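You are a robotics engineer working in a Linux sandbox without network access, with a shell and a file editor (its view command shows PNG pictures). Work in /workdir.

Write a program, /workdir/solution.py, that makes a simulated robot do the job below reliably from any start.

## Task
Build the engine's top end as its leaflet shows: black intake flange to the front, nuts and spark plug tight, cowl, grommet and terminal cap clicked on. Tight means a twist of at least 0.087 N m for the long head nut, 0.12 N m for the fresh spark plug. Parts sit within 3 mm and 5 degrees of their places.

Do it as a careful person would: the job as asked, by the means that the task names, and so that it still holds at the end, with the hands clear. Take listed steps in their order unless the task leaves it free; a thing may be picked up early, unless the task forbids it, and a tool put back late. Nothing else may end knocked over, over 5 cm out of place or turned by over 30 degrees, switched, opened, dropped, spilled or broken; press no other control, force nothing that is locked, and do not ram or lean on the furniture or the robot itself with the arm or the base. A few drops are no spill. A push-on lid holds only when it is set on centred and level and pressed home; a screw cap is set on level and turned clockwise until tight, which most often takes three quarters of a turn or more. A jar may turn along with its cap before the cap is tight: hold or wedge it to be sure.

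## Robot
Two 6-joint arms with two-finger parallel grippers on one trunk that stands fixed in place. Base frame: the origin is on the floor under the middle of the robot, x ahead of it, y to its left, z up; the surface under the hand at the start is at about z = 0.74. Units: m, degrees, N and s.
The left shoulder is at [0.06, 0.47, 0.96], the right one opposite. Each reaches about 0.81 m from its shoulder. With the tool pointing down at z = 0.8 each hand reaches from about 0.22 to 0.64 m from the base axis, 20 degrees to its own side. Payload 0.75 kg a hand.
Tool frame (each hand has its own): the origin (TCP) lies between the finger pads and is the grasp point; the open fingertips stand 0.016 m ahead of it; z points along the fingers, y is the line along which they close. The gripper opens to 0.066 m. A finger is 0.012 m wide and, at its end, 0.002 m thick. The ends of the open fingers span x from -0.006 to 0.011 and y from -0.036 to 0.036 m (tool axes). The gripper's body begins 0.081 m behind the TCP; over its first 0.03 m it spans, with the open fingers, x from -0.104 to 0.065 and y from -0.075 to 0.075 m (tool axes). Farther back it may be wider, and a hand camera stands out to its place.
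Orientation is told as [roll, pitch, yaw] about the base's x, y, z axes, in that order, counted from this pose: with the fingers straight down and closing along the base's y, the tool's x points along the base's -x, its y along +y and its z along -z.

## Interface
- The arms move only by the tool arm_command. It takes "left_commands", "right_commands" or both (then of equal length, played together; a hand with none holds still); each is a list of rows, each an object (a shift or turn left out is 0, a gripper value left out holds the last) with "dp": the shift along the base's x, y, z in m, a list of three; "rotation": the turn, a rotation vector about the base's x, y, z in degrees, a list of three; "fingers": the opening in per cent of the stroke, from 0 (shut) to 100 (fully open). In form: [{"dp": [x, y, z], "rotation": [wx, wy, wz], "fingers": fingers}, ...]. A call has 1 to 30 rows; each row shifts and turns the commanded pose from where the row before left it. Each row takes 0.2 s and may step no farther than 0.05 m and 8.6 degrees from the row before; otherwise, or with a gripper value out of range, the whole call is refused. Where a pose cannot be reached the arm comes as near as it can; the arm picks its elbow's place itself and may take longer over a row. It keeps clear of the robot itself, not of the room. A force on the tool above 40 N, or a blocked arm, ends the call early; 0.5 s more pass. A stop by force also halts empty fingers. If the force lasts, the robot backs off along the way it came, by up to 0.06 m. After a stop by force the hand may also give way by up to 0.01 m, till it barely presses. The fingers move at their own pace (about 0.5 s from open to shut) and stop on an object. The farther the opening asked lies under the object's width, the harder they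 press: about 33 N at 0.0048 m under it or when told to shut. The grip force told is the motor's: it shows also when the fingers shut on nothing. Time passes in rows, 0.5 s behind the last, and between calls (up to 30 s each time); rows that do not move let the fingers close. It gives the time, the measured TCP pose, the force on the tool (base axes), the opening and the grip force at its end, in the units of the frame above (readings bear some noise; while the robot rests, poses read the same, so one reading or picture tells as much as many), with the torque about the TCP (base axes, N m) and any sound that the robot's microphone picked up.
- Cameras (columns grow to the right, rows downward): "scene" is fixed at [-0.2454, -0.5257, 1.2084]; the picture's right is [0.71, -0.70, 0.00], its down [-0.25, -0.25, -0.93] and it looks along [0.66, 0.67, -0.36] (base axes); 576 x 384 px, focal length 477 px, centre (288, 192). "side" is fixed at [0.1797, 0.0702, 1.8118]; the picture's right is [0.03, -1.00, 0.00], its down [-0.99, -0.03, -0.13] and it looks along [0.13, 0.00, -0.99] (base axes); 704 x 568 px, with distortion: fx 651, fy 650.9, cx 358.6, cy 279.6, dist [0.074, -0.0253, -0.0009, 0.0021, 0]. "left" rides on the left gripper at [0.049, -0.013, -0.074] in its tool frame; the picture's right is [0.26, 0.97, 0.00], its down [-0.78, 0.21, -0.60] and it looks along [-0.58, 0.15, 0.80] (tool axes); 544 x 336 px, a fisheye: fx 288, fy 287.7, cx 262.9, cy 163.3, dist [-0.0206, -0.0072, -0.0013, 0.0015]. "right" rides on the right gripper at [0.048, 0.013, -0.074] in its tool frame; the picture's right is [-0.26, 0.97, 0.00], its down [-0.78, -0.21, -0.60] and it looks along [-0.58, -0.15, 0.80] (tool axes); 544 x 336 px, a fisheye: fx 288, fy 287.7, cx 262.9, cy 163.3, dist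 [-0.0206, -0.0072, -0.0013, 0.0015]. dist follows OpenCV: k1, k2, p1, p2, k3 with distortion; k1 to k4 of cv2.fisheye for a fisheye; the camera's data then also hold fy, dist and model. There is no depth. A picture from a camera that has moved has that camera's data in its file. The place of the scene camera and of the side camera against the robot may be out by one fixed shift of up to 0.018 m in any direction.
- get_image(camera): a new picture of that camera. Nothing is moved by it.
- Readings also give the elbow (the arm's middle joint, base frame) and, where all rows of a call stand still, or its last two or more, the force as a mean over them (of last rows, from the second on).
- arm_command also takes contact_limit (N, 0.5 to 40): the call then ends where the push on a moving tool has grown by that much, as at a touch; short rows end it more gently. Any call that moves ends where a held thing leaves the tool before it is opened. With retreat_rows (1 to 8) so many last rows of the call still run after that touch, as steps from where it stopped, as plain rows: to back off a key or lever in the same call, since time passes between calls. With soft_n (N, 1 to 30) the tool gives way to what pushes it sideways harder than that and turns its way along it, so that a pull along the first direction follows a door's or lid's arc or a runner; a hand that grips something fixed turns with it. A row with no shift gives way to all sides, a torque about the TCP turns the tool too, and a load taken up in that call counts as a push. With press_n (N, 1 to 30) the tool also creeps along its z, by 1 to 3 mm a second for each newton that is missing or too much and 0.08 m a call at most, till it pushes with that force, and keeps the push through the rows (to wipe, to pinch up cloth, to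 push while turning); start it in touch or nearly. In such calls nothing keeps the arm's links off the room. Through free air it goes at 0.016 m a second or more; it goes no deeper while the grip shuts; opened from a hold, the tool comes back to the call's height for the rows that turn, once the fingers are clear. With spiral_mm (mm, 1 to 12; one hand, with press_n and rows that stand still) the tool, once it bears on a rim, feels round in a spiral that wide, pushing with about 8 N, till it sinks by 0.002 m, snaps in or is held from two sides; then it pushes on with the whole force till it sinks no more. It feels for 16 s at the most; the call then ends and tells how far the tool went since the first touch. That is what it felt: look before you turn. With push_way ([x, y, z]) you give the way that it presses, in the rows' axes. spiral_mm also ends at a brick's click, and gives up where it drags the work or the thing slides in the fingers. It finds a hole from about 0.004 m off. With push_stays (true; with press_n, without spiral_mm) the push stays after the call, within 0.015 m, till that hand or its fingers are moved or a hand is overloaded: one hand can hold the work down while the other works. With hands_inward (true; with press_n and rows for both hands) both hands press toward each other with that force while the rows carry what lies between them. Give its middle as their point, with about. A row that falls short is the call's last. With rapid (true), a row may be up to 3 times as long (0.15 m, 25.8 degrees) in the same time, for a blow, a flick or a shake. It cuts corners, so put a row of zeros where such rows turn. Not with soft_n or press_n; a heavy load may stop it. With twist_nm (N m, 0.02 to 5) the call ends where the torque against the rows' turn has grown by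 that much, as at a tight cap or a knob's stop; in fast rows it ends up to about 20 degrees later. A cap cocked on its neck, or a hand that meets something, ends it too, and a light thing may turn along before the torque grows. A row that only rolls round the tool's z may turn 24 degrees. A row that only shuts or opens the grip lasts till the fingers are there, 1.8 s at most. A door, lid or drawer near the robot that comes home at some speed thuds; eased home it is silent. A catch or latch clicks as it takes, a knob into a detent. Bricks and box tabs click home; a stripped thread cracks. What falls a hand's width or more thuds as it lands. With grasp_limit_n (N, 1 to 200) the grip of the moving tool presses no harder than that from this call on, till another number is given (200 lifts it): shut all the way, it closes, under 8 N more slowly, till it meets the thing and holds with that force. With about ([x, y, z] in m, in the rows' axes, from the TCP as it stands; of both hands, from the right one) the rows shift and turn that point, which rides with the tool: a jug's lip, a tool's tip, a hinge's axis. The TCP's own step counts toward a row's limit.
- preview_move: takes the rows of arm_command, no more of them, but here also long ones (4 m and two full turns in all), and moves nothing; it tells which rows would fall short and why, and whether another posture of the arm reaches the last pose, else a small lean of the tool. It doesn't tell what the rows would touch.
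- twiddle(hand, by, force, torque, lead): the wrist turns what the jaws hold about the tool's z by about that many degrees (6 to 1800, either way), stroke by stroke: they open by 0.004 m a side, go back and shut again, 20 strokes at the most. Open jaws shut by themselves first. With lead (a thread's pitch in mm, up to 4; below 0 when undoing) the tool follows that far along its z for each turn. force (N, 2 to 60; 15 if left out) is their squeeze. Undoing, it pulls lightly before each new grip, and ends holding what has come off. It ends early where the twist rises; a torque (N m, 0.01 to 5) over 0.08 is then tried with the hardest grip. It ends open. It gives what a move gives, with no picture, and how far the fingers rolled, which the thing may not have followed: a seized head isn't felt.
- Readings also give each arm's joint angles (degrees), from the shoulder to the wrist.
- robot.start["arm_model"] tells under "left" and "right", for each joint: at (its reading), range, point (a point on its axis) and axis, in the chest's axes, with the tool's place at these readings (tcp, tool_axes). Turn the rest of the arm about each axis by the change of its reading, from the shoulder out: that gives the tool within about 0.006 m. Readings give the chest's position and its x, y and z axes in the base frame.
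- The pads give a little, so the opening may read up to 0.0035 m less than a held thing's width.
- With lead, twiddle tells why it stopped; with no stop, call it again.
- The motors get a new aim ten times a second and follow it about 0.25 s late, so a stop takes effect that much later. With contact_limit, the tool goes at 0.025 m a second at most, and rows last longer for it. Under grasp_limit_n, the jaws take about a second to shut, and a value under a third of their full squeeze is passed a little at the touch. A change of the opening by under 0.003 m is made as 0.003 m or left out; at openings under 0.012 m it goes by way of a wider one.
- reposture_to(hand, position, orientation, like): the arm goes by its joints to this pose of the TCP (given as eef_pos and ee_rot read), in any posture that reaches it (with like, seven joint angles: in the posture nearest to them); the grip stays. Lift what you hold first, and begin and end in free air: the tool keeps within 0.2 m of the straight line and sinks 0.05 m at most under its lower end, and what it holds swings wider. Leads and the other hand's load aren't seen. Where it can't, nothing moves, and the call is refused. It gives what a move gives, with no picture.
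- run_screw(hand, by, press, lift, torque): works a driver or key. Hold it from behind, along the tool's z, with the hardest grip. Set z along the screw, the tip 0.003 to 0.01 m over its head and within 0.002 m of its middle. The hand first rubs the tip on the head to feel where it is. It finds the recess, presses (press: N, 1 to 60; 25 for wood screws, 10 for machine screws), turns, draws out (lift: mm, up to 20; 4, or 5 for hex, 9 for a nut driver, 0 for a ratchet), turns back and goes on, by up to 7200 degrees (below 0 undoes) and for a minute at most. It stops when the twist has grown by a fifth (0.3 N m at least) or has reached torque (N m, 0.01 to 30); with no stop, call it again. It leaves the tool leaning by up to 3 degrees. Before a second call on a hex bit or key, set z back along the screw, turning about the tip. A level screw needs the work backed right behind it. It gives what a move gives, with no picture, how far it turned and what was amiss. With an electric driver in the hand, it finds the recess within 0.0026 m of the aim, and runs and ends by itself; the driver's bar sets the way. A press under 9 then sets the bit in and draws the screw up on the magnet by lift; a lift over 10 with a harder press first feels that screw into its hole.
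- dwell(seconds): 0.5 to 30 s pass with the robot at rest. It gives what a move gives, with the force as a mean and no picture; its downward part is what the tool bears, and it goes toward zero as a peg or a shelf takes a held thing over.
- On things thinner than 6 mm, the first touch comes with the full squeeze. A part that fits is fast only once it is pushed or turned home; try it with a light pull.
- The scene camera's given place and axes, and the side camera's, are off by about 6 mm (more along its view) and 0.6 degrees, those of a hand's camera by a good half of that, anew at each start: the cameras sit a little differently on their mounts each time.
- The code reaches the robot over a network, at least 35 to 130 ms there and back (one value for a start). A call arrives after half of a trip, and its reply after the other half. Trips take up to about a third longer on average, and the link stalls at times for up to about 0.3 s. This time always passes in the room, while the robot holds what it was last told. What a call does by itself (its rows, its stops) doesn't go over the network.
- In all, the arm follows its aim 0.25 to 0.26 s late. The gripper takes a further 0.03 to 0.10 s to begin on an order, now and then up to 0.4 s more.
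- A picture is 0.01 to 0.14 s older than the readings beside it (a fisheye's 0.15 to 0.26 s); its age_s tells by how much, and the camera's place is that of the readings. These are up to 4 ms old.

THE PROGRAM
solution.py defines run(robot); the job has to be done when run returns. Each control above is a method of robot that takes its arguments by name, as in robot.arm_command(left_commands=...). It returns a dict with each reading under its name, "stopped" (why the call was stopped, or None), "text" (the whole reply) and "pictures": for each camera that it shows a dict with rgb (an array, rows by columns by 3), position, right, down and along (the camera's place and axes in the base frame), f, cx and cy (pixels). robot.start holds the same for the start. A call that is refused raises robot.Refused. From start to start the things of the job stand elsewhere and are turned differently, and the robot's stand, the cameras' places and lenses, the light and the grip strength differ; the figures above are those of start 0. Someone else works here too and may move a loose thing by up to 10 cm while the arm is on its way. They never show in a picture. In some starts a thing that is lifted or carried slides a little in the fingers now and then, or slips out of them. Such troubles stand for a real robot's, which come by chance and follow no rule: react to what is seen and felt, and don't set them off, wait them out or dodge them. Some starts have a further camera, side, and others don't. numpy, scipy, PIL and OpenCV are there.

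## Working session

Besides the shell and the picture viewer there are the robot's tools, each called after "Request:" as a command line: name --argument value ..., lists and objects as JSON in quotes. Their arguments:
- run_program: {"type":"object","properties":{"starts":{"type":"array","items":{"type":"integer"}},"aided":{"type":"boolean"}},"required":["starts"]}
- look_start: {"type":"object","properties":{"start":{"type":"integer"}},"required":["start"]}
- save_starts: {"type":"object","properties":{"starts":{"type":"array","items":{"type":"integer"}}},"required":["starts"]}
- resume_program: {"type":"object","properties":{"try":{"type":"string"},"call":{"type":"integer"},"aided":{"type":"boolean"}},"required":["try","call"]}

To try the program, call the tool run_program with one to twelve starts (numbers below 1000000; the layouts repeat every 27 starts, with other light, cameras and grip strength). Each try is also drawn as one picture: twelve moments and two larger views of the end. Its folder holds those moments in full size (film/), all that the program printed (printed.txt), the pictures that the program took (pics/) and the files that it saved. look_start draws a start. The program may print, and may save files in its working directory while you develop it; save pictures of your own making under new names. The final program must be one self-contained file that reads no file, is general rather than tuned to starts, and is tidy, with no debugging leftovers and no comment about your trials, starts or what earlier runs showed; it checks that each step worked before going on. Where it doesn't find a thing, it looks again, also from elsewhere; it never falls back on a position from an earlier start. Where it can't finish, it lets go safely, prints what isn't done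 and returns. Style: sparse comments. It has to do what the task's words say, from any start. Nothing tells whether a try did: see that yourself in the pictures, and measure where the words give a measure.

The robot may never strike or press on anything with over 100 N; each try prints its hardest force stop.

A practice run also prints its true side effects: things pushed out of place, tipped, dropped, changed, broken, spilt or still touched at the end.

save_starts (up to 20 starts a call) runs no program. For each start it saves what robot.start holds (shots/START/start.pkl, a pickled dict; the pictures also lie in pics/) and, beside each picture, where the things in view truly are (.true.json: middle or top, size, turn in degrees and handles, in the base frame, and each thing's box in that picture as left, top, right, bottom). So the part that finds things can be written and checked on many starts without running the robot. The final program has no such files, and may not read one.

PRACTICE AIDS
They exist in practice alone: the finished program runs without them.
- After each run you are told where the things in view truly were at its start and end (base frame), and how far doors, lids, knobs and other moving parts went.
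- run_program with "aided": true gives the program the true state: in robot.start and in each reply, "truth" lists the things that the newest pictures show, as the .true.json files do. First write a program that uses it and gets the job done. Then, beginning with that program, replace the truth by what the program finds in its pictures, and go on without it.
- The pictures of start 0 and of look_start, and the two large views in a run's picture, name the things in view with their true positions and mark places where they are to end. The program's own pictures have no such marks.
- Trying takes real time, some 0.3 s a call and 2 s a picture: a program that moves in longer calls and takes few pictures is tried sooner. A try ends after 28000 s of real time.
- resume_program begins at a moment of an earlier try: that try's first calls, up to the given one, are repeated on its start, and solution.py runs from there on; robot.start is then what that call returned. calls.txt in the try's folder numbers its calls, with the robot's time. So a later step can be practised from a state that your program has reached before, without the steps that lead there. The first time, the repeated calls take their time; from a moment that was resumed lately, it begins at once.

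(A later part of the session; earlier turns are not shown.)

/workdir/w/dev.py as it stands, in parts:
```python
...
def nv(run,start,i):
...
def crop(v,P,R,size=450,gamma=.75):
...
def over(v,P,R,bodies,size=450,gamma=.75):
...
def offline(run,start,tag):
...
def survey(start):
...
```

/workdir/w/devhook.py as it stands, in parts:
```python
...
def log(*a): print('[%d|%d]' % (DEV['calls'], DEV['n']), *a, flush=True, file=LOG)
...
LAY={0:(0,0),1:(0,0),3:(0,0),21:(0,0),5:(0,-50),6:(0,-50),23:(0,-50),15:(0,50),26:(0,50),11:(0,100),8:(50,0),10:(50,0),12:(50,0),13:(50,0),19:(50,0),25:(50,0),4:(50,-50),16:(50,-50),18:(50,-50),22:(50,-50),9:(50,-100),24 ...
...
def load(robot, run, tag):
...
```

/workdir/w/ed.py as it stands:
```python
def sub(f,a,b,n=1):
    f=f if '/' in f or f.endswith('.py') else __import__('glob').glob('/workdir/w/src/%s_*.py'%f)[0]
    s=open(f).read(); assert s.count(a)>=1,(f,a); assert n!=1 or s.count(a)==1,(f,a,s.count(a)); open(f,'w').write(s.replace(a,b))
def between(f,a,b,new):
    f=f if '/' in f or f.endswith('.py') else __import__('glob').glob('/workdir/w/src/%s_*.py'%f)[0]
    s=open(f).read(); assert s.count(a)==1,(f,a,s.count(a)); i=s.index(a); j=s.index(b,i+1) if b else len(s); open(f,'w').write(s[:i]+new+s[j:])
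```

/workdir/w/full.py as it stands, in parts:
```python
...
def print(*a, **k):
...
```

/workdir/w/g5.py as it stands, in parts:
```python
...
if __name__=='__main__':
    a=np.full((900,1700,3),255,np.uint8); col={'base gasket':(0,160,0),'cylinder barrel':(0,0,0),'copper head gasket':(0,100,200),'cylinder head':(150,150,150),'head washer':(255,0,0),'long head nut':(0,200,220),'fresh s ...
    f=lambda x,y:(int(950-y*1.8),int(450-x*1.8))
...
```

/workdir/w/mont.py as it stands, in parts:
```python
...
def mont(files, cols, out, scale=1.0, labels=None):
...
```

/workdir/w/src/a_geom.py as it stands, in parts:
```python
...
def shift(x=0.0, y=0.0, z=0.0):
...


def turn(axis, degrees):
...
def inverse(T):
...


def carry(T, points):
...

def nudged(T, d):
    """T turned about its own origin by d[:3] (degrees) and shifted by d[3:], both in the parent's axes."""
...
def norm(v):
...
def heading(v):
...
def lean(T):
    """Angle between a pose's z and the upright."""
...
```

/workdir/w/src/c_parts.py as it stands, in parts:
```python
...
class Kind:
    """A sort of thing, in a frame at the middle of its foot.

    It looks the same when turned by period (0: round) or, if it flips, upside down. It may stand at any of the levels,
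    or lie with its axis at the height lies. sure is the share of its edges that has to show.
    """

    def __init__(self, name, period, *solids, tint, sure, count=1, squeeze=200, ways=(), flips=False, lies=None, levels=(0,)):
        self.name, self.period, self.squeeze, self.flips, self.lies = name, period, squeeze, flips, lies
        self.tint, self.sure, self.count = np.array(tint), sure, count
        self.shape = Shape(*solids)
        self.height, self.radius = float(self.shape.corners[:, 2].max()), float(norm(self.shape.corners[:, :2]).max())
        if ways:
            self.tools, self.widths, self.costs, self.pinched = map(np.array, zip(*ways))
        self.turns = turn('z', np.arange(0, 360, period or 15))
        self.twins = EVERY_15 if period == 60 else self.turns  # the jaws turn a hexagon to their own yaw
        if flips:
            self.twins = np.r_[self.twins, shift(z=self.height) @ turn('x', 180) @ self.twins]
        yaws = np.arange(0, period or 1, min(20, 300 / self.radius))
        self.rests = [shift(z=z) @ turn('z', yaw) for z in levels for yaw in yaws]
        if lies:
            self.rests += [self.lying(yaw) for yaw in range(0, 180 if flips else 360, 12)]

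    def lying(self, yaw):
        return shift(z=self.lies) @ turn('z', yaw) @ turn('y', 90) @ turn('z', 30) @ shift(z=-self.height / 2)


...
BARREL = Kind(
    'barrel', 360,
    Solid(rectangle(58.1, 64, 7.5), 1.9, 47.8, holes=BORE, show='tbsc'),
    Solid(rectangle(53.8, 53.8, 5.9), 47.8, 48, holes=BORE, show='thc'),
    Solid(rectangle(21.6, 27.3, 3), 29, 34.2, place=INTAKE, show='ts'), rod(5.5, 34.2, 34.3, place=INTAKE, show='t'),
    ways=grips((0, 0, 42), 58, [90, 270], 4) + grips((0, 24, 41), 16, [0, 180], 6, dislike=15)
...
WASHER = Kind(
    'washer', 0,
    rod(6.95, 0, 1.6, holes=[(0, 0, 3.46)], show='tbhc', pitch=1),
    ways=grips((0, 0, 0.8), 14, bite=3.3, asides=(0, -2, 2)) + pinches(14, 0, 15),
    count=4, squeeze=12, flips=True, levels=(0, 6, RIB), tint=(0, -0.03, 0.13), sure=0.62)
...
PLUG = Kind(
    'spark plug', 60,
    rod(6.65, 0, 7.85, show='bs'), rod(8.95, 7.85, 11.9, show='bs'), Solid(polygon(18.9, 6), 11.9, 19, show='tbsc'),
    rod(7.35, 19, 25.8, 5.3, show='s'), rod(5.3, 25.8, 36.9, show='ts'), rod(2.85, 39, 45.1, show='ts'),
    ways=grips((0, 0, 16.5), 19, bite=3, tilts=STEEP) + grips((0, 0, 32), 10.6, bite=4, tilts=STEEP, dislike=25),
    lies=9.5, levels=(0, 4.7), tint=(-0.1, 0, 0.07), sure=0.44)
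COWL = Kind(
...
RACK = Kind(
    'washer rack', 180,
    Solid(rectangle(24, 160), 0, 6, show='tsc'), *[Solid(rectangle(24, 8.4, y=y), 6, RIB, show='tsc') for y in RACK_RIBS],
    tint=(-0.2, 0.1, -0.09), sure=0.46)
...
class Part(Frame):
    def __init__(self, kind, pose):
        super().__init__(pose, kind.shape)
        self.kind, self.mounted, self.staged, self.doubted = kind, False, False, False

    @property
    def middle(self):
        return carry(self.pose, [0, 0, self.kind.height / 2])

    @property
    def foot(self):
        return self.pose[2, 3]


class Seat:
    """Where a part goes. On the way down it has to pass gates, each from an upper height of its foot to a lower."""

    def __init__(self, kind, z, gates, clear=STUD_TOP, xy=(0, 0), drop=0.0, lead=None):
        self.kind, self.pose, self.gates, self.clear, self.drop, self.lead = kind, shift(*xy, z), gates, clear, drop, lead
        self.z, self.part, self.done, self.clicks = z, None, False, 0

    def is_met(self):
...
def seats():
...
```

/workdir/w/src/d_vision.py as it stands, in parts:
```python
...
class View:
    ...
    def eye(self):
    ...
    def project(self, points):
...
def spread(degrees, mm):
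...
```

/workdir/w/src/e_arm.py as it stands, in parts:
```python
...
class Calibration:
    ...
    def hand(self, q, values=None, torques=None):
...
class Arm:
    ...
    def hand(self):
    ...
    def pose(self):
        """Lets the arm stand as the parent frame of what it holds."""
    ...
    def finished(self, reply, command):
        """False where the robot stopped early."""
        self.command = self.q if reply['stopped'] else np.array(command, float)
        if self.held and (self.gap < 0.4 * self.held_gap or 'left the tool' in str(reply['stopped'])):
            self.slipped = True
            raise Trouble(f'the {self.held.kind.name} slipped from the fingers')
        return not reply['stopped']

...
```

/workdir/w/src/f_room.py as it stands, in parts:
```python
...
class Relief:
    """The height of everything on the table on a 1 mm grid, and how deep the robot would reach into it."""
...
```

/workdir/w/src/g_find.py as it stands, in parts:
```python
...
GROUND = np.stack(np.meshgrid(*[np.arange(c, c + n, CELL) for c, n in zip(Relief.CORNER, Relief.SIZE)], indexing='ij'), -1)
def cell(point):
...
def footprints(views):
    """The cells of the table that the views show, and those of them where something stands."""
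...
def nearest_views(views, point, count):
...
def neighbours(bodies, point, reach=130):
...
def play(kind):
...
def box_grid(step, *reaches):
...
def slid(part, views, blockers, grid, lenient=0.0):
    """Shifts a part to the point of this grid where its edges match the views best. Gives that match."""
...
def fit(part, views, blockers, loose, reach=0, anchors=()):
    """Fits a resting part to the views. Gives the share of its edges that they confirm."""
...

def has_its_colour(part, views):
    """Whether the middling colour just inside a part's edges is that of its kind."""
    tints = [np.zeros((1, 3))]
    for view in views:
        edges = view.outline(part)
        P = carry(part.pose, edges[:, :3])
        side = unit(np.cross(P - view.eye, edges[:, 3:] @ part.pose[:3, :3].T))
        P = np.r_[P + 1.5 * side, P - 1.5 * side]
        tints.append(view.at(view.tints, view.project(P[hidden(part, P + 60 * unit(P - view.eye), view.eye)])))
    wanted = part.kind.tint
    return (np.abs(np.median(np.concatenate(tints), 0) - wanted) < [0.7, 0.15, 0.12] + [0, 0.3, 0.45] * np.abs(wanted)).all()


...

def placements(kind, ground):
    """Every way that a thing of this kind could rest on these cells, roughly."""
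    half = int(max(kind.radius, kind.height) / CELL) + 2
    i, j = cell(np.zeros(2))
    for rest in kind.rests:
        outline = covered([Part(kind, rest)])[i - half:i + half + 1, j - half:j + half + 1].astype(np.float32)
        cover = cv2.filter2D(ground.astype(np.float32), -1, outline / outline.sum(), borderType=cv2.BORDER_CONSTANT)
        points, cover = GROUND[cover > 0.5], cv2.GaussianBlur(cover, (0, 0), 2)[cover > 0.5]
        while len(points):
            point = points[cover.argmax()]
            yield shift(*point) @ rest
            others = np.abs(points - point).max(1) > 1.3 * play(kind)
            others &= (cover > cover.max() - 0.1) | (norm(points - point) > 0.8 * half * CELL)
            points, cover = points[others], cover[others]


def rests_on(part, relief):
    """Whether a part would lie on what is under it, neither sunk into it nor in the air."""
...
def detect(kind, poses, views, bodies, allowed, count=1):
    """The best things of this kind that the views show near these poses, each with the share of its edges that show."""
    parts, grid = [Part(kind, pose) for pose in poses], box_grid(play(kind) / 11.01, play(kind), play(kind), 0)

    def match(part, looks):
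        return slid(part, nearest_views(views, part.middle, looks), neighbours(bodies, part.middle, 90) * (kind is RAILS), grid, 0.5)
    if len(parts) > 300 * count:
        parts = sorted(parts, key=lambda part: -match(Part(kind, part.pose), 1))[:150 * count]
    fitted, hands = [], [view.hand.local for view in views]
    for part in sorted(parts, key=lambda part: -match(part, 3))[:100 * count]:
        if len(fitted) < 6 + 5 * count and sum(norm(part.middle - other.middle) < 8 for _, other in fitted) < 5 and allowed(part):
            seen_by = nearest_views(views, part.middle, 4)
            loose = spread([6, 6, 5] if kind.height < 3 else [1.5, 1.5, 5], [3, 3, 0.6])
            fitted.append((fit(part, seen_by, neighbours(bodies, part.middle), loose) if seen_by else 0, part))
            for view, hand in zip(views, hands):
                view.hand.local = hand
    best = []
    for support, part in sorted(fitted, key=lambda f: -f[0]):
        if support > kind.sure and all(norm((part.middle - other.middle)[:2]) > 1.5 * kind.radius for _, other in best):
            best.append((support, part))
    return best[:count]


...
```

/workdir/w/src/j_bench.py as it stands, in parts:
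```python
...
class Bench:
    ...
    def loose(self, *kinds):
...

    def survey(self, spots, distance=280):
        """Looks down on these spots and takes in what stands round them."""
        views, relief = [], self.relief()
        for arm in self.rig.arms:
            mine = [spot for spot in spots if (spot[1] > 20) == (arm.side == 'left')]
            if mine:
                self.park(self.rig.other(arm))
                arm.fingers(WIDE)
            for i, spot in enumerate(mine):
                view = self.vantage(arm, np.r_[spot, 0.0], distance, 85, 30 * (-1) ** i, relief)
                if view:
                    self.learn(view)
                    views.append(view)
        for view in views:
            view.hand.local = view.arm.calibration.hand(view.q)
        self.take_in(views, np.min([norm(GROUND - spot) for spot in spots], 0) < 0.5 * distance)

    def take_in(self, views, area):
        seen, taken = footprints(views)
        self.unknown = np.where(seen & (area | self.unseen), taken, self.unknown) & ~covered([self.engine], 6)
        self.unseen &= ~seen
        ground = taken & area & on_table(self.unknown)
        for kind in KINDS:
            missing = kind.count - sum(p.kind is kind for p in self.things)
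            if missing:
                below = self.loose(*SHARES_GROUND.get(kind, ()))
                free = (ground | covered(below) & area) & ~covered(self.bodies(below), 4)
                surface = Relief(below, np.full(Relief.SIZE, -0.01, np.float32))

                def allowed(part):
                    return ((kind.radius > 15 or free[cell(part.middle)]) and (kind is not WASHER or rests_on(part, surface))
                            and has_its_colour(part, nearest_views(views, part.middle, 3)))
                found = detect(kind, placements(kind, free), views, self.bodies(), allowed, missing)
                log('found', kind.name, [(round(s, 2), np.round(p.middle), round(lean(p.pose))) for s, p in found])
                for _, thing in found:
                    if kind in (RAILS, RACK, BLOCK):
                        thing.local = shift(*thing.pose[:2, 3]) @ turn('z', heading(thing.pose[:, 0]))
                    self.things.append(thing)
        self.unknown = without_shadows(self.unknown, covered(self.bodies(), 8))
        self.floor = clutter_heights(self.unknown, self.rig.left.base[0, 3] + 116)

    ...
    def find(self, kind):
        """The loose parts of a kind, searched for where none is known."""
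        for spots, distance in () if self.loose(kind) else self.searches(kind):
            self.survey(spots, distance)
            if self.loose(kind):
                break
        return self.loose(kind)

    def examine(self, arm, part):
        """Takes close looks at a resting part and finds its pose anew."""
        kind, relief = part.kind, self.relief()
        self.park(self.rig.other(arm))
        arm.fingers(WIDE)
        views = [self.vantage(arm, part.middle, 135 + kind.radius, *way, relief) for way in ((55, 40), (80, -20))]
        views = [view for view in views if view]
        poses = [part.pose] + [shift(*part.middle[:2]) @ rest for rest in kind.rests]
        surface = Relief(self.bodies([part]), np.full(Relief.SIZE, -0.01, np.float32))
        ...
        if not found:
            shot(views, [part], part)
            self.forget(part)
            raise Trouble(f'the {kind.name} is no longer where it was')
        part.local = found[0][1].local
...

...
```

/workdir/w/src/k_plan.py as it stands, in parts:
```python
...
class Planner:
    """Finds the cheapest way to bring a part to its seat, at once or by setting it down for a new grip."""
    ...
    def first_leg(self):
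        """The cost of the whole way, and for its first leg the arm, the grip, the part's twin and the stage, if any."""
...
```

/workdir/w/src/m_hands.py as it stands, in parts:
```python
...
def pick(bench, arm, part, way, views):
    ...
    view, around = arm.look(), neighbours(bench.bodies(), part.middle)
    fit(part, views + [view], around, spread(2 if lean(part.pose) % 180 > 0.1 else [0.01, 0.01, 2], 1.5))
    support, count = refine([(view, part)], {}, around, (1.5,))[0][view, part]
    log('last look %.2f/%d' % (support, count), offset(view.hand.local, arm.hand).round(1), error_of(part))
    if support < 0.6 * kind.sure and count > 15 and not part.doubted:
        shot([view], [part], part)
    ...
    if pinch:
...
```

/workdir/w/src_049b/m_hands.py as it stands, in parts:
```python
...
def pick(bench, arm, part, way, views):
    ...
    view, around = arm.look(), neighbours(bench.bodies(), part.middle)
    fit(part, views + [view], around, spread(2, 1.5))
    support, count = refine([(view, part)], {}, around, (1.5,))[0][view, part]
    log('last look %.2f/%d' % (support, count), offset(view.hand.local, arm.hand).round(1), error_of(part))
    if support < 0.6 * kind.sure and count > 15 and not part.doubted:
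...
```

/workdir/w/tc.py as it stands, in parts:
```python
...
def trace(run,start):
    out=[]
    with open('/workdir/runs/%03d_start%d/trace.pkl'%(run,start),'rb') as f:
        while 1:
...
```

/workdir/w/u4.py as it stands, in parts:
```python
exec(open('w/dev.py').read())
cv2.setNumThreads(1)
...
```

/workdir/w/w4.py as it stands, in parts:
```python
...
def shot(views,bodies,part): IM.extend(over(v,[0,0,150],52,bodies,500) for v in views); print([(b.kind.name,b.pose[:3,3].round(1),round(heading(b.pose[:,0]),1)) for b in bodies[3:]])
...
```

```bash
cd /workdir; cat w/dev.py; cat > w/lw.py <<'E'
exec(open('w/dev.py').read())
import glob
ims=[]
for run,s in (50,223),(50,240),(50,216),(50,225):
    best=[]
    for f in sorted(glob.glob('runs/%03d_start%d/v*.pkl'%(run,s))):
        d=pickle.load(open(f,'rb')); O=np.array([440+LAY[s%27][0],30+LAY[s%27][1],740.])
        for t in d['truth'] or []:
            if t['name']=='head washer' and 20<t.get('tilt',0)<160 and t['centre'][2]<.755:
                p=np.array(t['centre'])*1e3-O; eye=carry(d['hand'],d['mount'][:3,3]); best.append((norm(eye-p),int(f[-8:-4]),p,t['tilt']))
    best.sort(key=lambda b:b[0]); print(s,[(round(b[0]),b[1],b[2].round(),b[3]) for b in best[:3]])
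    for b in best[:2]+[x for x in best if x[1]<46][:1]:
        v=loadview(run,s,b[1]); c=v.project(b[2]); R=30*288/b[0]; k=130/R
        a=cv2.warpAffine(np.ascontiguousarray(v.rgb[:,:,::-1]),np.array([[-k,0,130+k*c[0]],[0,-k,130+k*c[1]]]),(260,260),flags=cv2.INTER_CUBIC); cv2.putText(a,'%d:%d'%(s,b[1]),(3,14),0,.5,(0,255,255)); ims.append(a)
from mont import mont
mont(ims,6,'w/m.png',1)
E
```

```text
import glob,pickle,sys,os,time
sys.path.insert(0,'/workdir/w')
for f in sorted(glob.glob('/workdir/w/src/[a-y]_*.py')): exec(compile(open(f).read(),f,'exec'))
from mont import mont
np.set_printoptions(precision=2,suppress=True,linewidth=200)
def rpy_pose(p,rpy):
    T=np.eye(4); T[:3,:3]=Rotation.from_euler('xyz',rpy,degrees=True).as_matrix(); T=T@DOWN; T[:3,3]=np.array(p)*1e3; return T
def cam_pose(p):
    T=np.eye(4); T[:3,:3]=Rotation.from_matrix(np.c_[p['right'],p['down'],p['along']]).as_matrix(); T[:3,3]=np.array(p['position'])*1e3; return T
def old(run,i,start='*'):
    f=sorted(glob.glob('/workdir/runs/%03d_start%s/%02d_*.pkl'%(run,start,i)))[0]; r=pickle.load(open(f,'rb')); h=list(r['pictures'])[0]; p=r['pictures'][h]
    T=rpy_pose(r[h+'_eef_pos'],r[h+'_ee_rot']); v=View(p,T,inverse(T)@cam_pose(p),r[h+'_finger_gap']*1e3); v.r=r; v.h=h; v.read=T; v.p=p; v.name='%d_%d'%(run,i); return v
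def drawv(v,bodies,size=500,blockers=(),pad=15,gamma=1.,box=None,dots=True):
    U=[];C=[]
    for b in bodies:
        e=v.outline(b,list(bodies)+list(blockers))
        if len(e):
            P,uv,n,_=v.across(b.pose,e); d,t=v.find_edges(uv,n,1.5); U.append(uv); C.append((t>.15)&(abs(d)<.8))
    if not U: U=[np.array([[0,0],[543,335.]])]; C=[np.zeros(2,bool)]
    uv=np.concatenate(U); ok=np.concatenate(C); c=uv if box is None else v.project(box)
    x0,y0=np.clip(c.min(0)-pad,0,[500,290]).astype(int); x1,y1=np.clip(c.max(0)+pad,[x0+20,y0+20],[544,336]).astype(int)
    s=size/max(x1-x0,y1-y0); a=v.rgb[y0:y1,x0:x1,::-1]
    if gamma!=1: a=((a/255.)**gamma*255).astype(np.uint8)
    a=cv2.resize(a,None,fx=s,fy=s,interpolation=cv2.INTER_CUBIC)
    if dots:
      for p,k in zip(uv,ok): cv2.circle(a,tuple(int(x) for x in ((p-[x0,y0]+.5)*s-.5)*16),18,(0,255,0) if k else (255,0,255),-1,cv2.LINE_AA,4)
    return np.ascontiguousarray(a[::-1,::-1])
def fitshape(make,par,names,pairs,free,reaches=(4,3,2,2,1.5,1.5),blockers=lambda v:(),pri=3.):
    """pairs: (view, body); make(par,view)->Shape"""
    frames=list(free); nf=len(names); p0=dict(par)
    for reach in reaches:
        N=nf+6*len(frames); H=np.zeros((N,N)); g=np.zeros(N); cache={}; res=[]
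        for v,b in pairs:
            key=v.gap if getattr(make,'gap',0) else 0
            if key not in cache:
                s0=make(par,v); D=[]
                for n in names:
                    for eps in (1e-3,-1e-3):
                        s1=make({**par,n:par[n]+eps},v)
                        if s1.edges.shape==s0.edges.shape and abs(s1.edges[:,:3]-s0.edges[:,:3]).max()<.3: break
                    D.append((s1.edges[:,:3]-s0.edges[:,:3])/eps if s1.edges.shape==s0.edges.shape else 0*s0.edges[:,:3])
                s0.edges=np.c_[s0.edges,np.arange(len(s0.edges))]; cache[key]=s0,np.array(D).reshape(nf,len(s0.edges),3)
            s0,D=cache[key]; b.shape=s0; T=b.pose
            e=s0.edges[s0.facing(carry(inverse(T),v.eye))]; e=e[v.shows(v.project(carry(T,e[:,:3])))]
            for o in [b]+list(blockers(v)):
                k=inverse(o.pose); e=e[~o.shape.hides(carry(k@T,e[:,:3]),carry(k,v.eye))]
            if len(e)<4: continue
            P,uv,n,sl=v.across(T,e); d,t=v.find_edges(uv,n,reach); J=np.zeros((len(P),N)); i=e[:,-1].astype(int)
            J[:,:nf]=((D[:,i]@T[:3,:3].T)*sl).sum(2).T
            for k,f in enumerate(frames):
                sg=(f in b.chain())-(f in v.camera.chain())
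                if sg:
                    A=f.parent.pose[:3,:3] if f.parent else np.eye(3); J[:,nf+6*k:nf+6*k+6]=sg*np.c_[np.radians(np.cross(P-f.pose[:3,3],sl))@A,sl@A]
            w=t/(1+(d/(.3*reach))**2)/(.4*reach)**2; c=np.flatnonzero(abs(J).sum(0)); H[np.ix_(c,c)]+=J[:,c].T@(J[:,c]*w[:,None]); g+=J.T@(w*d); res.append(abs(d[t>.3])); v.sup=np.mean((t>.15)&(abs(d)<.8))
        pr=np.concatenate([np.full(nf,pri**-2.)]+[np.asarray(free[f][1],float)**-2 for f in frames]); dr=np.concatenate([[par[n]-p0[n] for n in names]]+[offset(f.local,free[f][0]) for f in frames])
        x=np.linalg.solve(H+np.diag(pr),g-pr*dr)
        for i,n in enumerate(names): par[n]+=x[i]
        for k,f in enumerate(frames): f.local=nudged(f.local,x[nf+6*k:nf+6*k+6])
    C=np.linalg.inv(H+np.diag(pr))
    print(' '.join('%s=%.2f(%.2f)'%(n,par[n],C[i,i]**.5) for i,n in enumerate(names)),'| med %.3f'%np.median(np.concatenate(res)),'sup %.2f'%np.mean([v.sup for v,b in pairs if hasattr(v,'sup')]))
def nv(run,start,i):
    d='/workdir/runs/%03d_start%d/v%04d'%(run,start,i); r=pickle.load(open(d+'.pkl','rb')); p=dict(r['pic']); p['rgb']=cv2.imread(d+'.png')[:,:,::-1]
    v=View(p,r['hand'],r['mount'],r['gap']); v.r=r; v.q=r['q']; v.side=r['side']; v.n=i; return v
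def crop(v,P,R,size=450,gamma=.75):
    c=v.project(np.array(P,float)); s=size/2/(R*288/norm(np.array(P)-v.eye))
    A=np.array([[-s,0,size/2+s*c[0]],[0,-s,size/2+s*c[1]]]); a=cv2.warpAffine(np.ascontiguousarray(v.rgb[:,:,::-1]),A,(size,size),flags=cv2.INTER_CUBIC)
    return ((a/255.)**gamma*255).astype(np.uint8),A
def over(v,P,R,bodies,size=450,gamma=.75):
    a,A=crop(v,P,R,size,gamma)
    for b in bodies:
        e=v.outline(b,bodies)
        if len(e):
            _,uv,n,_=v.across(b.pose,e); d,t=v.find_edges(uv,n,1.5)
            for p,k in zip(uv,(t>.15)&(abs(d)<.8)): cv2.circle(a,tuple(int(x) for x in (A@np.r_[p,1])*16),16,(0,255,0) if k else (255,0,255),-1,cv2.LINE_AA,4)
    return a
NAMED = dict(base=BASE_GASKET, barrel=BARREL, copper=COPPER_GASKET, head=HEAD, washer=WASHER, nut=NUT, plug=PLUG, cowl=COWL, grommet=GROMMET, cap=CAP)
def st(run,start,tag):
    S=pickle.load(open('/workdir/runs/%03d_start%d/%s.state'%(run,start,tag),'rb')); out=[]
    for n,T,m,h in S['parts']:
        p=Part([k for k in KINDS if k.name==n][0],T); p.mounted=m; p.side=h; out.append(p)
    return out
class Fake:
    def __init__(s): s.start={}
    def put(s,side,q,gap=66.):
        T=shift(60,470 if side=='left' else -470,960)@links(q)[2]
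        s.start.update({side+'_eef_pos':T[:3,3]/1e3,side+'_ee_rot':Rotation.from_matrix((T@DOWN)[:3,:3]).as_euler('xyz',degrees=True),side+'_finger_gap':gap/1e3})
def offline(run,start,tag):
    global START,ORIGIN,log,DEV
    src=open('/workdir/w/devhook.py').read(); DEV={}; START=start; log=lambda *a:print(*a)
    exec(src[src.index('LAY='):src.index('START =')],globals()); ORIGIN=np.array([440+LAY[start%27][0],30+LAY[start%27][1],740.])
    exec(src[src.index('NAMED = '):src.index('def shot(')],globals())
    f=Fake(); S=pickle.load(open('/workdir/runs/%03d_start%d/%s.state'%(run,start,tag),'rb'))
    for side,c in zip(('left','right'),S['arms']): f.put(side,c['command'])
    globals()['shot']=lambda *a,**k:None
    return load(f,run,tag)
SURV={s:(34 if s<=116 else 35 if s in(118,119,120,121,123,125) else 36) for s in range(108,135)}
def survey(start):
    run=SURV[start]; out=[]
    for l in open('/workdir/runs/%03d_start%d/log.txt'%(run,start)):
        if ' survey ' in l and 'SAVED' not in l:
            a,b=l.split()[2:4]; out+=[nv(run,start,i) for i in range(int(a),int(b))]
    b=offline(run,start,'survey')
    for v in out: v.arm=getattr(b.rig,v.side); v.hand.local=v.arm.calibration.hand(v.q)
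    return b,out
```

```bash
cd /workdir; sed -i 's/loadview(/nv(/; s/^import glob$/src=open("w\/devhook.py").read(); exec(src[src.index("LAY="):src.index("START =")])/' w/lw.py; python w/lw.py
```

```text
223 [(94, 140, array([-157., -256.,   12.]), 47), (109, 158, array([-157., -256.,   12.]), 47), (109, 161, array([-157., -256.,   12.]), 47)]
240 [(100, 124, array([-150., -212.,   11.]), 46), (108, 149, array([-150., -212.,   11.]), 46), (117, 106, array([-150., -212.,   11.]), 46)]
216 [(105, 143, array([-155., -281.,   11.]), 43), (109, 129, array([-155., -281.,   11.]), 43), (109, 126, array([-155., -281.,   11.]), 43)]
225 [(169, 104, array([-158., -258.,   10.]), 31), (173, 102, array([-158., -258.,   10.]), 31), (218, 103, array([-158., -258.,   10.]), 31)]
```

View /workdir/w/m.png

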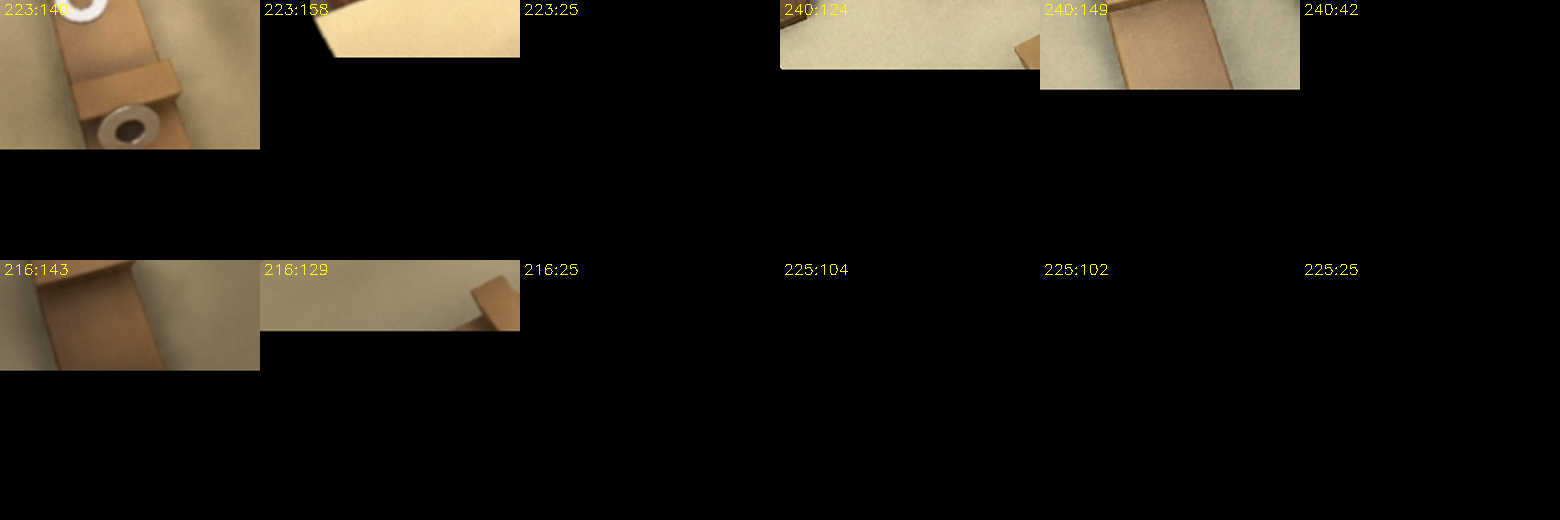

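```bash
cd /workdir; cat > w/lw.py <<'E'
exec(open('w/dev.py').read())
src=open("w/devhook.py").read(); exec(src[src.index("LAY="):src.index("START =")])
g=open('w/src/g_find.py').read(); g=g[g.index('def has_its_colour'):g.index('    wanted =')].replace('has_its_colour','tint_of')+'    return np.median(np.concatenate(tints),0)'; exec(g)
ims=[]
for run,s in (50,223),(50,240),(50,216),(50,225),(36,129),(34,115),(36,132):
    best=[]
    for f in sorted(glob.glob('runs/%03d_start%d/v*.pkl'%(run,s))):
        d=pickle.load(open(f,'rb')); O=np.array([440+LAY[s%27][0],30+LAY[s%27][1],740.])
        for t in d['truth'] or []:
            if t['name']=='head washer' and 20<t.get('tilt',0)<160 and t['centre'][2]<.755:
                p=np.array(t['centre'])*1e3-O; C=d['hand']@d['mount']; c=carry(inverse(C),p)
                if abs(c[0])<.8*c[2] and -.5*c[2]<c[1]<.2*c[2]: best.append((norm(c),int(f[-8:-4]),p,t['tilt']))
    best.sort(key=lambda b:b[0]); print(s,best[0][2].round(),best[0][3],end=' ')
    for b in best[:1]+[x for x in best if x[1]<46 and x[1]!=best[0][1]][:1]:
        v=nv(run,s,b[1]); a,_=crop(v,b[2],26,220,1); cv2.putText(a,'%d:%d'%(s,b[1]),(3,14),0,.5,(0,255,255)); ims.append(a)
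        ribs=np.array([-159,-203,-247,-291]); sg=np.sign(ribs[abs(ribs-b[2][1]).argmin()]-b[2][1])
        print(round(b[0]),tint_of(Part(WASHER,shift(*b[2])@turn('x',sg*b[3])@shift(z=-.8)),[v]),end=' ')
    print()
mont(ims,7,'w/m.png',1)
E
python w/lw.py
```

```text
223 [-157. -256.   12.] 47 112 [-0.26 -0.03  0.04] 269 [-0.38  0.07  0.  ] 
240 [-150. -212.   11.] 46 132 [-0.1  -0.    0.08] 274 [-0.43  0.09 -0.05] 
216 [-155. -281.   11.] 43 125 [-0.24 -0.02  0.12] 267 [-0.22  0.    0.06] 
225 [-158. -258.   10.] 31 271 [-0.26 -0.02  0.1 ] 289 [-0.55  0.06  0.01] 
129 [-155. -212.   11.] 46 274 [-0.4   0.09 -0.03] 280 [-0.32  0.02  0.05] 
115 [-157. -256.   12.] 47 270 [-0.4   0.05 -0.  ] 288 [-0.46  0.12 -0.08] 
132 [-150. -212.   11.] 46 277 [-0.33  0.01  0.04] 277 [-0.43  0.09 -0.04] 
```

View /workdir/w/m.png

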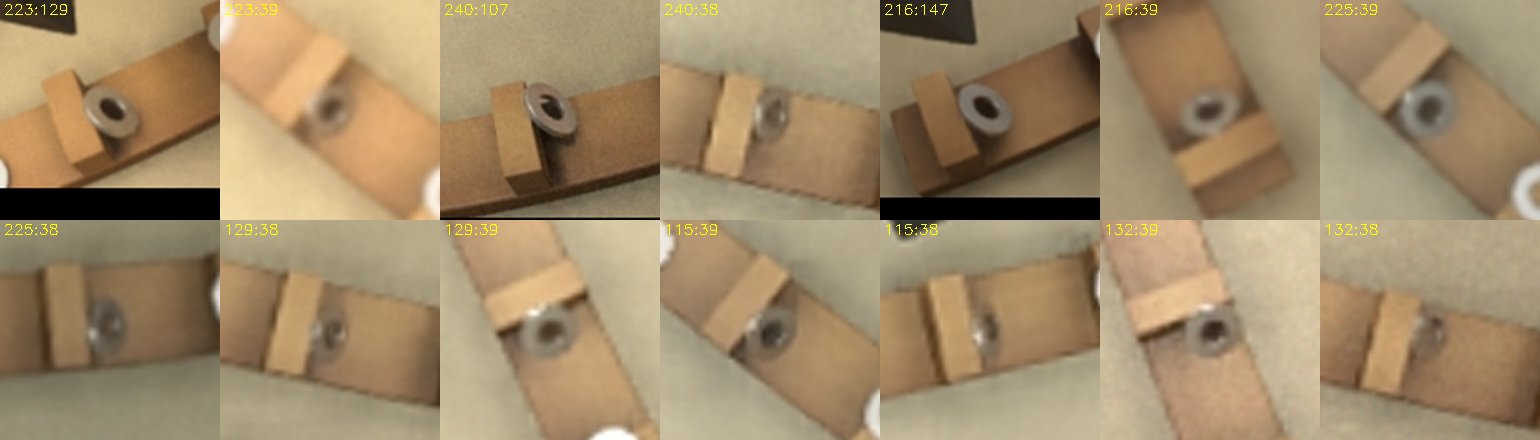

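```bash
cd /workdir; cat > w/l2.py <<'E'
exec(open('w/dev.py').read())
b=offline(50,223,'c956'); views=[nv(50,223,i) for i in range(173,177)]
for v in views: v.arm=getattr(b.rig,v.side); v.hand.local=v.arm.calibration.hand(v.q)
print([v.eye.round() for v in views]); print([(p.middle.round(),p.mounted) for p in b.things if p.kind is WASHER])
true=shift(-157.5,-256,11.5)@turn('x',47)@shift(z=-.8); p=Part(WASHER,true)
_d=detect
def detect(kind,poses,views,bodies,allowed,count=1):
    poses=list(poses)
    if kind is WASHER:
        print(len(poses),'allowed',allowed(p),has_its_colour(p,nearest_views(views,p.middle,3)),rests_on(p,Relief(b.loose(RACK),np.full(Relief.SIZE,-.01,np.float32))))
        q=Part(WASHER,true); print('fit',fit(q,nearest_views(views,p.middle,4),neighbours(bodies,p.middle),spread([6,6,5],[3,3,.6])),q.middle,lean(q.pose))
        parts,grid=[Part(kind,pose) for pose in poses],box_grid(play(kind)/11.01,play(kind),play(kind),0)
        m=[slid(x,nearest_views(views,x.middle,3),[],grid,.5) for x in parts]
        for r,i in enumerate(np.argsort(m)[::-1][:400]):
            if r<6 or norm(parts[i].middle-p.middle)<3: print(r,'%.2f'%m[i],parts[i].middle.round(),round(lean(parts[i].pose)),round(heading(parts[i].pose[:,2])),allowed(parts[i]))
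    return _d(kind,poses,views,bodies,allowed,count)
rack=b.loose(RACK)[0]; spots=carry(rack.pose,[(0,y*RACK.radius,0) for y in np.linspace(-.8,.8,4)])[:,:2]
b.take_in(views,np.min([norm(GROUND-s) for s in spots],0)<85)
E
python w/l2.py | head -30
```

```text
[array([-165., -300.,  170.]), array([-170., -244.,  170.]), array([-162., -217.,  168.]), array([-171., -161.,  169.])]
[(array([-20., -20., 147.]), True), (array([ 20.,  20., 147.]), True), (array([-20.,  20., 147.]), True)]
413 allowed True True True
fit 0.5046728971962616 [-157.77 -256.1    10.99] 48.68575435323252
0 0.36 [-161. -299.   12.] 45 -90 False
1 0.33 [-158. -256.   12.] 45 -90 True
2 0.33 [-158. -256.   12.] 45 -90 True
3 0.33 [-158. -256.   12.] 45 -90 True
4 0.32 [-161. -299.   12.] 45 -90 False
5 0.32 [-158. -256.   12.] 45 -90 True
8 0.29 [-158. -256.   10.] 31 -90 True
12 0.28 [-158. -256.   10.] 31 -90 True
15 0.26 [-158. -257.   10.] 31 -90 True
16 0.26 [-158. -257.   10.] 31 90 True
17 0.25 [-158. -256.   10.] 31 -90 True
19 0.24 [-158. -256.   10.] 31 90 True
22 0.23 [-158. -257.   12.] 45 90 True
23 0.23 [-158. -257.   10.] 31 90 True
24 0.23 [-158. -257.   12.] 45 90 True
29 0.22 [-158. -257.   12.] 45 90 True
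31 0.22 [-158. -256.   10.] 31 90 True
50 0.20 [-158. -257.   10.] 31 0 True
52 0.19 [-157. -257.   10.] 31 180 True
56 0.19 [-157. -257.   10.] 31 180 True
69 0.18 [-158. -257.   12.] 45 90 True
98 0.17 [-158. -257.   10.] 31 0 True
107 0.16 [-158. -257.   10.] 31 0 True
129 0.16 [-158. -257.   10.] 31 180 True
140 0.16 [-158. -255.   10.] 31 180 False
found washer []
```

```bash
cd /workdir; cat > /tmp/s.py <<'E'
import sys,glob,re,os; sys.path.insert(0,'w'); from tc import *
n=0
for f in sorted(glob.glob('runs/0[45]*/log.txt')):
    run,s=int(f[5:8]),int(re.findall(r'start(\d+)',f)[0]); L=open(f).read().split('\n'); T=None; n+=any('deliver' in l for l in L)
    for i,l in enumerate(L):
        if 'slipped from' in l and 'washer' not in l and os.path.exists(f.replace('log.txt','trace.pkl')):
            T=T or {e['call']:e for e in trace(run,s)}; c=int(l[1:].split('|')[0]); g=[x for x in L[:i] if '] gap ' in x]
            if not g or c not in T: continue
            c0=int(g[-1][1:].split('|')[0]); tip=lambda c:(T[c]['hand']@[3,0,16.75,1])[:3]
            print(run,s,l.split('the ')[1][:9],'calls',c-c0,'dt %.1f'%(T[c]['t']-T[c0]['t']),'moved',(tip(c)-tip(c0)).round(),'pick#',len(g))
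print(n)
E
python /tmp/s.py
```

```text
49 162 nut slipp calls 46 dt 45.9 moved [144. 203. 179.] pick# 26
49 164 nut slipp calls 6 dt 17.0 moved [-80. 132. 103.] pick# 14
50 216 base gask calls 4 dt 13.5 moved [56.  0. 38.] pick# 2
50 219 spark plu calls 3 dt 3.0 moved [ 1. -1. 51.] pick# 5
51 231 grommet s calls 1 dt 0.8 moved [-1. -1.  0.] pick# 7
19
```

```bash
cd /workdir; cat > /tmp/e.py <<'E'
import sys; sys.path.insert(0,'w')
from ed import *
sub('m','''    fit(part, views + [view], around, spread(2 if lean(part.pose) % 180 > 0.1 else [0.01, 0.01, 2], 1.5))
''','''    fit(part, views + [view], around, spread(2, 1.5))
    part.settle()
''')
sub('m','''if support < 0.6 * kind.sure and count''','''if support < 0.6 * part.sure and count''')
sub('c','''    @property
    def foot(self):
        return self.pose[2, 3]
''','''    @property
    def foot(self):
        return self.pose[2, 3]

    @property
    def sure(self):
        """A washer that leans is dull and shows less."""
        return self.kind.sure * (0.7 if self.kind is WASHER and abs(self.pose[2, 2]) < 0.92 else 1)

    def settle(self):
        """Takes a resting part as level where its lean is too small to be real."""
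        axis, middle = self.pose[:3, 2] * np.sign(self.pose[2, 2]), self.middle
        if norm(axis[:2]) * max(self.kind.radius, self.kind.height) < 1.3:
            self.local = nudged(self.local, np.r_[np.degrees(np.cross(axis, [0, 0, 1])), 0, 0, 0])
            self.local = shift(*middle - self.middle) @ self.local
''')
sub('g','if support > kind.sure and all(','if support > part.sure and all(')
sub('j','''        shot(views, [part], part)
        if kind is BARREL:''','''        part.settle()
        shot(views, [part], part)
        for rack in self.loose(RACK) if kind is WASHER else ():
            part.local = part.local @ turn('z', heading(carry(inverse(part.pose), part.pose[:3, 3] + rack.pose[:3, 0])))
        if kind is BARREL:''')
sub('c','''        if lies:
            self.rests += [self.lying(yaw) for yaw in range(0, 180 if flips else 360, 12)]
''','''        if lies:
            self.rests += [self.lying(yaw) for yaw in range(0, 180 if flips else 360, 12)]
        self.falls = []
        for T in (turn('z', yaw) @ turn('y', slant) @ turn('z', 30) @ shift(z=-self.height / 2) for slant in slants for yaw in range(0, 360, 12)):
            self.falls.append(shift(z=-carry(T, self.shape.corners)[:, 2].min()) @ T)
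''')
sub('c','lies=None, levels=(0,)):','lies=None, levels=(0,), slants=()):')
sub('c','''    or lie with its axis at the height lies. sure is''','''    or lie with its axis at the height lies, or after a fall at one of the slants. sure is''')
sub('c','lies=9.5, levels=(0, 4.7),','lies=9.5, levels=(0, 4.7), slants=(55, 74, 104, 118),')
sub('g','''def placements(kind, ground):
    """Every way that a thing of this kind could rest on these cells, roughly."""''','''def placements(kind, rests, ground):
    """Every place where a thing of this kind could rest on these cells, roughly."""''')
sub('g','    for rest in kind.rests:\n        outline','    for rest in rests:\n        outline')
sub('j','placements(kind, free), views','placements(kind, kind.rests + kind.falls * (kind is lost), free), views')
sub('j','def take_in(self, views, area):','def take_in(self, views, area, lost=None):')
sub('j','< 0.5 * distance)','< 0.5 * distance, lost)')
sub('j','def survey(self, spots, distance=280):','def survey(self, spots, distance=280, lost=None):')
sub('j','self.survey(spots, distance)','self.survey(spots, distance, kind)')
sub('j','for rest in kind.rests]','for rest in kind.rests + kind.falls * bool(lean(part.pose) > 20)]')
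E
python /tmp/e.py; cat > w/l3.py <<'E'
exec(open('w/dev.py').read())
b=offline(50,219,'c500'); views=[nv(50,219,i) for i in range(107,111)]
for v in views: v.arm=getattr(b.rig,v.side); v.hand.local=v.arm.calibration.hand(v.q)
spots=b.last_seen[PLUG]+60*np.array([(-1,-1),(-1,1),(1,1),(1,-1)]); t=time.time()
b.take_in(views,np.min([norm(GROUND-s) for s in spots],0)<130,PLUG); print(time.time()-t)
for p in b.loose(PLUG): Planner(b,p,seats()[12]).first_leg()
mont([over(v,[-55,-146,12],50,b.loose(PLUG),330,1) for v in views],4,'w/m.png',1)
E
python w/l3.py; cat w/u4.py | head -20
```

```text
found spark plug []
3.4191129207611084
exec(open('w/dev.py').read())
cv2.setNumThreads(1)
for s in map(int,sys.argv[1:]):
    b,V=survey(s); t=time.time(); truth=b.things; b.things=[]; log=lambda *a:None
    b.take_in(V,np.min([norm(GROUND - spot) for spot in b.WHOLE], 0) < 140); out=''
    for q in truth+[Part(RACK, shift(-155, -225)), Part(BLOCK, shift(-25, -150)), Part(RAILS, shift(-135, 225))]:
        c=[p for p in b.things if p.kind is q.kind]; p=min(c,key=lambda p:norm(q.middle-p.middle)) if c else None
        if p is None or norm(q.middle-p.middle)>3.5 or abs(min(lean(p.pose),180-lean(p.pose))-lean(q.pose))>15: out+=' | %s %s %s'%(q.kind.name,q.middle.round(),'none' if p is None else '%s lean %.0f/%.0f'%((p.middle-q.middle).round(),lean(p.pose),lean(q.pose)))
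    print(s,len(b.things),'%.0fs'%(time.time()-t),out,flush=True)
    #pickle.dump(([(p.kind.name,p.local) for p in b.things],b.unknown),open('/tmp/det%d.pkl'%s,'wb'))
```

View /workdir/w/m.png

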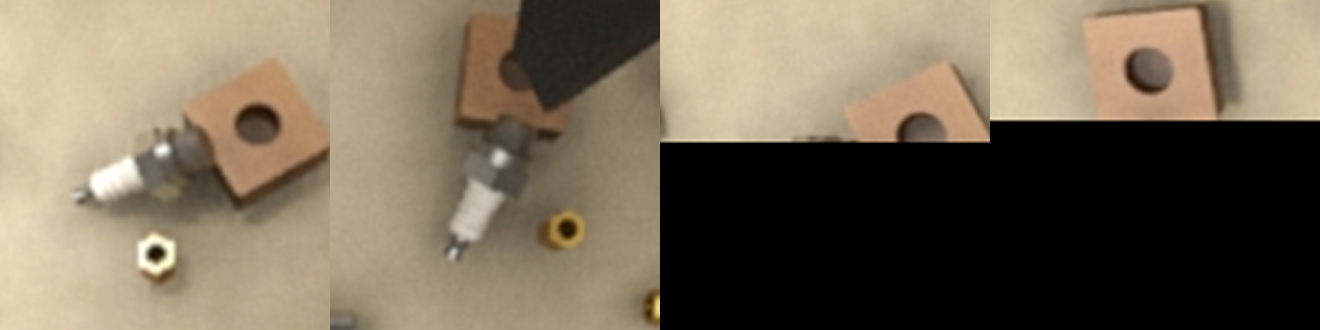

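```bash
cd /workdir; cat > /tmp/x.py <<'E'
s=open('w/l3.py').read().split('\n')
exec('\n'.join(s[:4]))
p=Part(PLUG,shift(-63,-144,12)@turn('z',168)@turn('y',115)@turn('z',30)@shift(z=-22.5))
_d=detect
def detect(kind,poses,views,bodies,allowed,count=1):
    poses=list(poses); near=[T for T in poses if norm(Part(kind,T).middle-p.middle)<12]
    print(len(poses),len(near),'allowed',allowed(p),has_its_colour(p,nearest_views(views,p.middle,3)),[round(Part(kind,T).middle[2],1) for T in kind.falls[::30]])
    q=Part(kind,p.pose); print('fit',fit(q,nearest_views(views,p.middle,4),neighbours(bodies,p.middle),spread([6,6,5],[3,3,.6])),q.middle,lean(q.pose),heading(q.pose[:,2]))
    parts,grid=[Part(kind,pose) for pose in poses],box_grid(play(kind)/11.01,play(kind),play(kind),0)
    m=[slid(x,nearest_views(views,x.middle,3),[],grid,.5) for x in parts]
    for r,i in enumerate(np.argsort(m)[::-1][:400]):
        if r<4 or norm(parts[i].middle-p.middle)<3: print(r,'%.2f'%m[i],parts[i].middle.round(),round(lean(parts[i].pose)),round(heading(parts[i].pose[:,2])),allowed(parts[i]))
    return _d(kind,poses,views,bodies,allowed,count)
exec(s[4])
E
python /tmp/x.py | head -14; grep -n "bare" -B1 -A9 w/src/d_vision.py | sed -n 1,40p | cut -c1-170
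```

```text
1135 4 allowed True True [np.float64(18.4), np.float64(12.7), np.float64(8.6), np.float64(13.1)]
fit 0.5106382978723404 [ -62.93 -143.74   11.86] 115.11937516260765 164.46335698374526
0 0.30 [142. -91.  13.] 118 84 True
1 0.27 [-120.  -30.   10.] 90 108 False
2 0.27 [-113.  -88.    9.] 104 108 True
3 0.27 [-119.  -33.   10.] 90 108 False
found spark plug []
5.653978109359741
56-    @cached_property
57:    def bare(self):
58:        """Where the picture shows the bare table: wide, smooth patches of its colour."""
59-        tone = cv2.GaussianBlur(self.tone, (0, 0), 0.9)
60-        slope = norm(np.concatenate([cv2.Sobel(tone, -1, 1, 0), cv2.Sobel(tone, -1, 0, 1)], -1)) / 8
61-        light, red, blue = np.moveaxis(self.tints, -1, 0)
62-        smooth = self.clear & (slope < max(2.2, 3 * np.median(slope[self.clear])))
63-        smooth &= (np.abs(red) < 0.2) & (np.abs(blue) < 0.25) & (light > -0.9)
64-        smooth = cv2.morphologyEx(smooth.astype(np.uint8), cv2.MORPH_OPEN, np.ones((5, 5), np.uint8))
65-        labels = cv2.connectedComponents(smooth, connectivity=4)[1]
66-        area = np.bincount(labels.ravel())
67-        table = (area > 1500) & (np.abs(np.bincount(labels.ravel(), (blue - red).ravel())) < 0.12 * area)
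```

```bash
cd /workdir; cat > /tmp/x.py <<'E'
s=open('w/l3.py').read().split('\n')
exec('\n'.join(s[:4]))
_p=placements
def placements(kind,rests,g):
    i,j=cell(np.array([-63,-144])); seen,taken=footprints(views)
    for k in range(j-7,j+8): print(''.join('#' if g[a,k] else '+' if taken[a,k] else '.' for a in range(i-16,i+18)))
    return []
exec(s[4])
E
python /tmp/x.py | head -16; sed -n '/^def without_shadows/,$p' w/src/g_find.py
```

```text
...................###############
.................#################
.................#################
................##################
...............###################
............######################
..........########################
.........#########################
........##########################
......####################.#######
.......#########.........#.#######
.......#####..........#..#.#######
....................#......#######
...........................#######
..................................
found spark plug []
def without_shadows(taken, known):
    """The taken cells but for the known ones and the scraps that hang on to these."""
    labels = cv2.connectedComponents(opened(taken & ~known, 4).astype(np.uint8))[1]
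    scraps = np.unique(labels[widened(known.astype(np.uint8), 2) > 0])
    scraps = scraps[(scraps > 0) & (np.bincount(labels.ravel())[scraps] < 300)]
    return taken & ~known & ~np.isin(labels, scraps)


def behind_the_rim(taken):
    x, y = np.moveaxis(GROUND, -1, 0)
    rim = (taken[:, np.abs(y[0]) < 300].mean(1) > 0.8) & (x[:, 0] < -180)
    return x > x[rim, 0].max(initial=-999)


def on_table(taken):
    """The cells that belong neither to the table's surroundings nor to a leaflet."""
    vast = cv2.morphologyEx(taken.astype(np.uint8), cv2.MORPH_OPEN, np.ones((41, 61), np.uint8))
    return (widened(vast, 7) == 0) & behind_the_rim(taken)


def clutter_heights(unknown, body_front):
    """Heights to keep above, for cells that hold unknown things: wider things count as higher, and leaflets lean back."""
    x = GROUND[..., 0]
    things = (opened(unknown, 4) & behind_the_rim(unknown)).astype(np.uint8)
    heights = np.where(things, np.minimum(8 + 2.3 * CELL * cv2.distanceTransform(things, cv2.DIST_L2, 3), 60), -0.5)
    walls = cv2.morphologyEx(things * (x > 100), cv2.MORPH_CLOSE, np.ones((1, 41), np.uint8))
    walls = np.maximum.accumulate(cv2.morphologyEx(walls, cv2.MORPH_OPEN, np.ones((11, 61), np.uint8)), 0)
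    heights = np.where(walls, np.clip(2.3 * CELL * np.cumsum(walls, 0), heights, 280), heights)
    heights[x < body_front] = 98
    return np.kron(heights, np.ones((CELL, CELL))).astype(np.float32)
```

```bash
cd /workdir; python - <<'E'
import sys; sys.path.insert(0,'w')
from ed import *
sub('g','(cover > cover.max() - 0.1)','(cover > min(cover.max() - 0.1, 0.62 if kind.lies else 1))')
E
python w/l3.py; export OMP_NUM_THREADS=1; (python w/u4.py 108 115 117 129 132 > /tmp/u1 2>&1 &  python w/u4.py 116 125 119 113 110 > /tmp/u2 2>&1; wait); cat /tmp/u1 /tmp/u2 | cut -c1-250
```

```text
found spark plug [(np.float64(0.49), array([ -63., -144.,   13.]), 116)]
5.332457542419434
plan spark plug left cost 55 direct 55 pick 32 way 36 w 19.0 end 1 tilt 78 
108 19 40s 
115 19 41s 
117 19 41s 
129 19 40s  | spark plug [ -25. -150.   27.] [ 1. -0. -4.] lean 1/0
132 19 37s 
116 19 42s 
125 19 44s  | washer [-156. -190.    7.] [-1. -1.  3.] lean 31/0
119 19 40s  | spark plug [ -25. -150.   27.] [ 2.  0. -3.] lean 0/0
113 19 40s 
110 19 40s  | washer [-152. -235.    7.] [-4. 32.  9.] lean 2/0
```

```bash
cd /workdir; cat > /tmp/x.py <<'E'
exec(open('w/dev.py').read())
b,V=survey(110); truth=b.things; b.things=[]; L=[]; log=lambda *a:L.append(a)
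b.take_in(V,np.min([norm(GROUND - spot) for spot in b.WHOLE], 0) < 140); print(L[-1]); print([p.middle.round() for p in truth if p.kind is WASHER])
P=np.array([-155,-225,7.]); mont([over(v,P,80,b.loose(WASHER),400,1) for v in nearest_views(V,P,3)],3,'w/m.png',1)
E
python /tmp/x.py | sed 's/np.float64//g; s/array//g'
```

```text
('found', 'washer', [((1.0), ([-155., -291.,   16.]), 4), ((0.89), ([-155., -159.,   16.]), 3), ((0.88), ([144.,  98.,   1.]), 0), ((0.79), ([-156., -203.,   16.]), 2)])
[([-155., -159.,   16.]), ([-155., -203.,   16.]), ([-152., -235.,    7.]), ([-155., -291.,   16.])]
```

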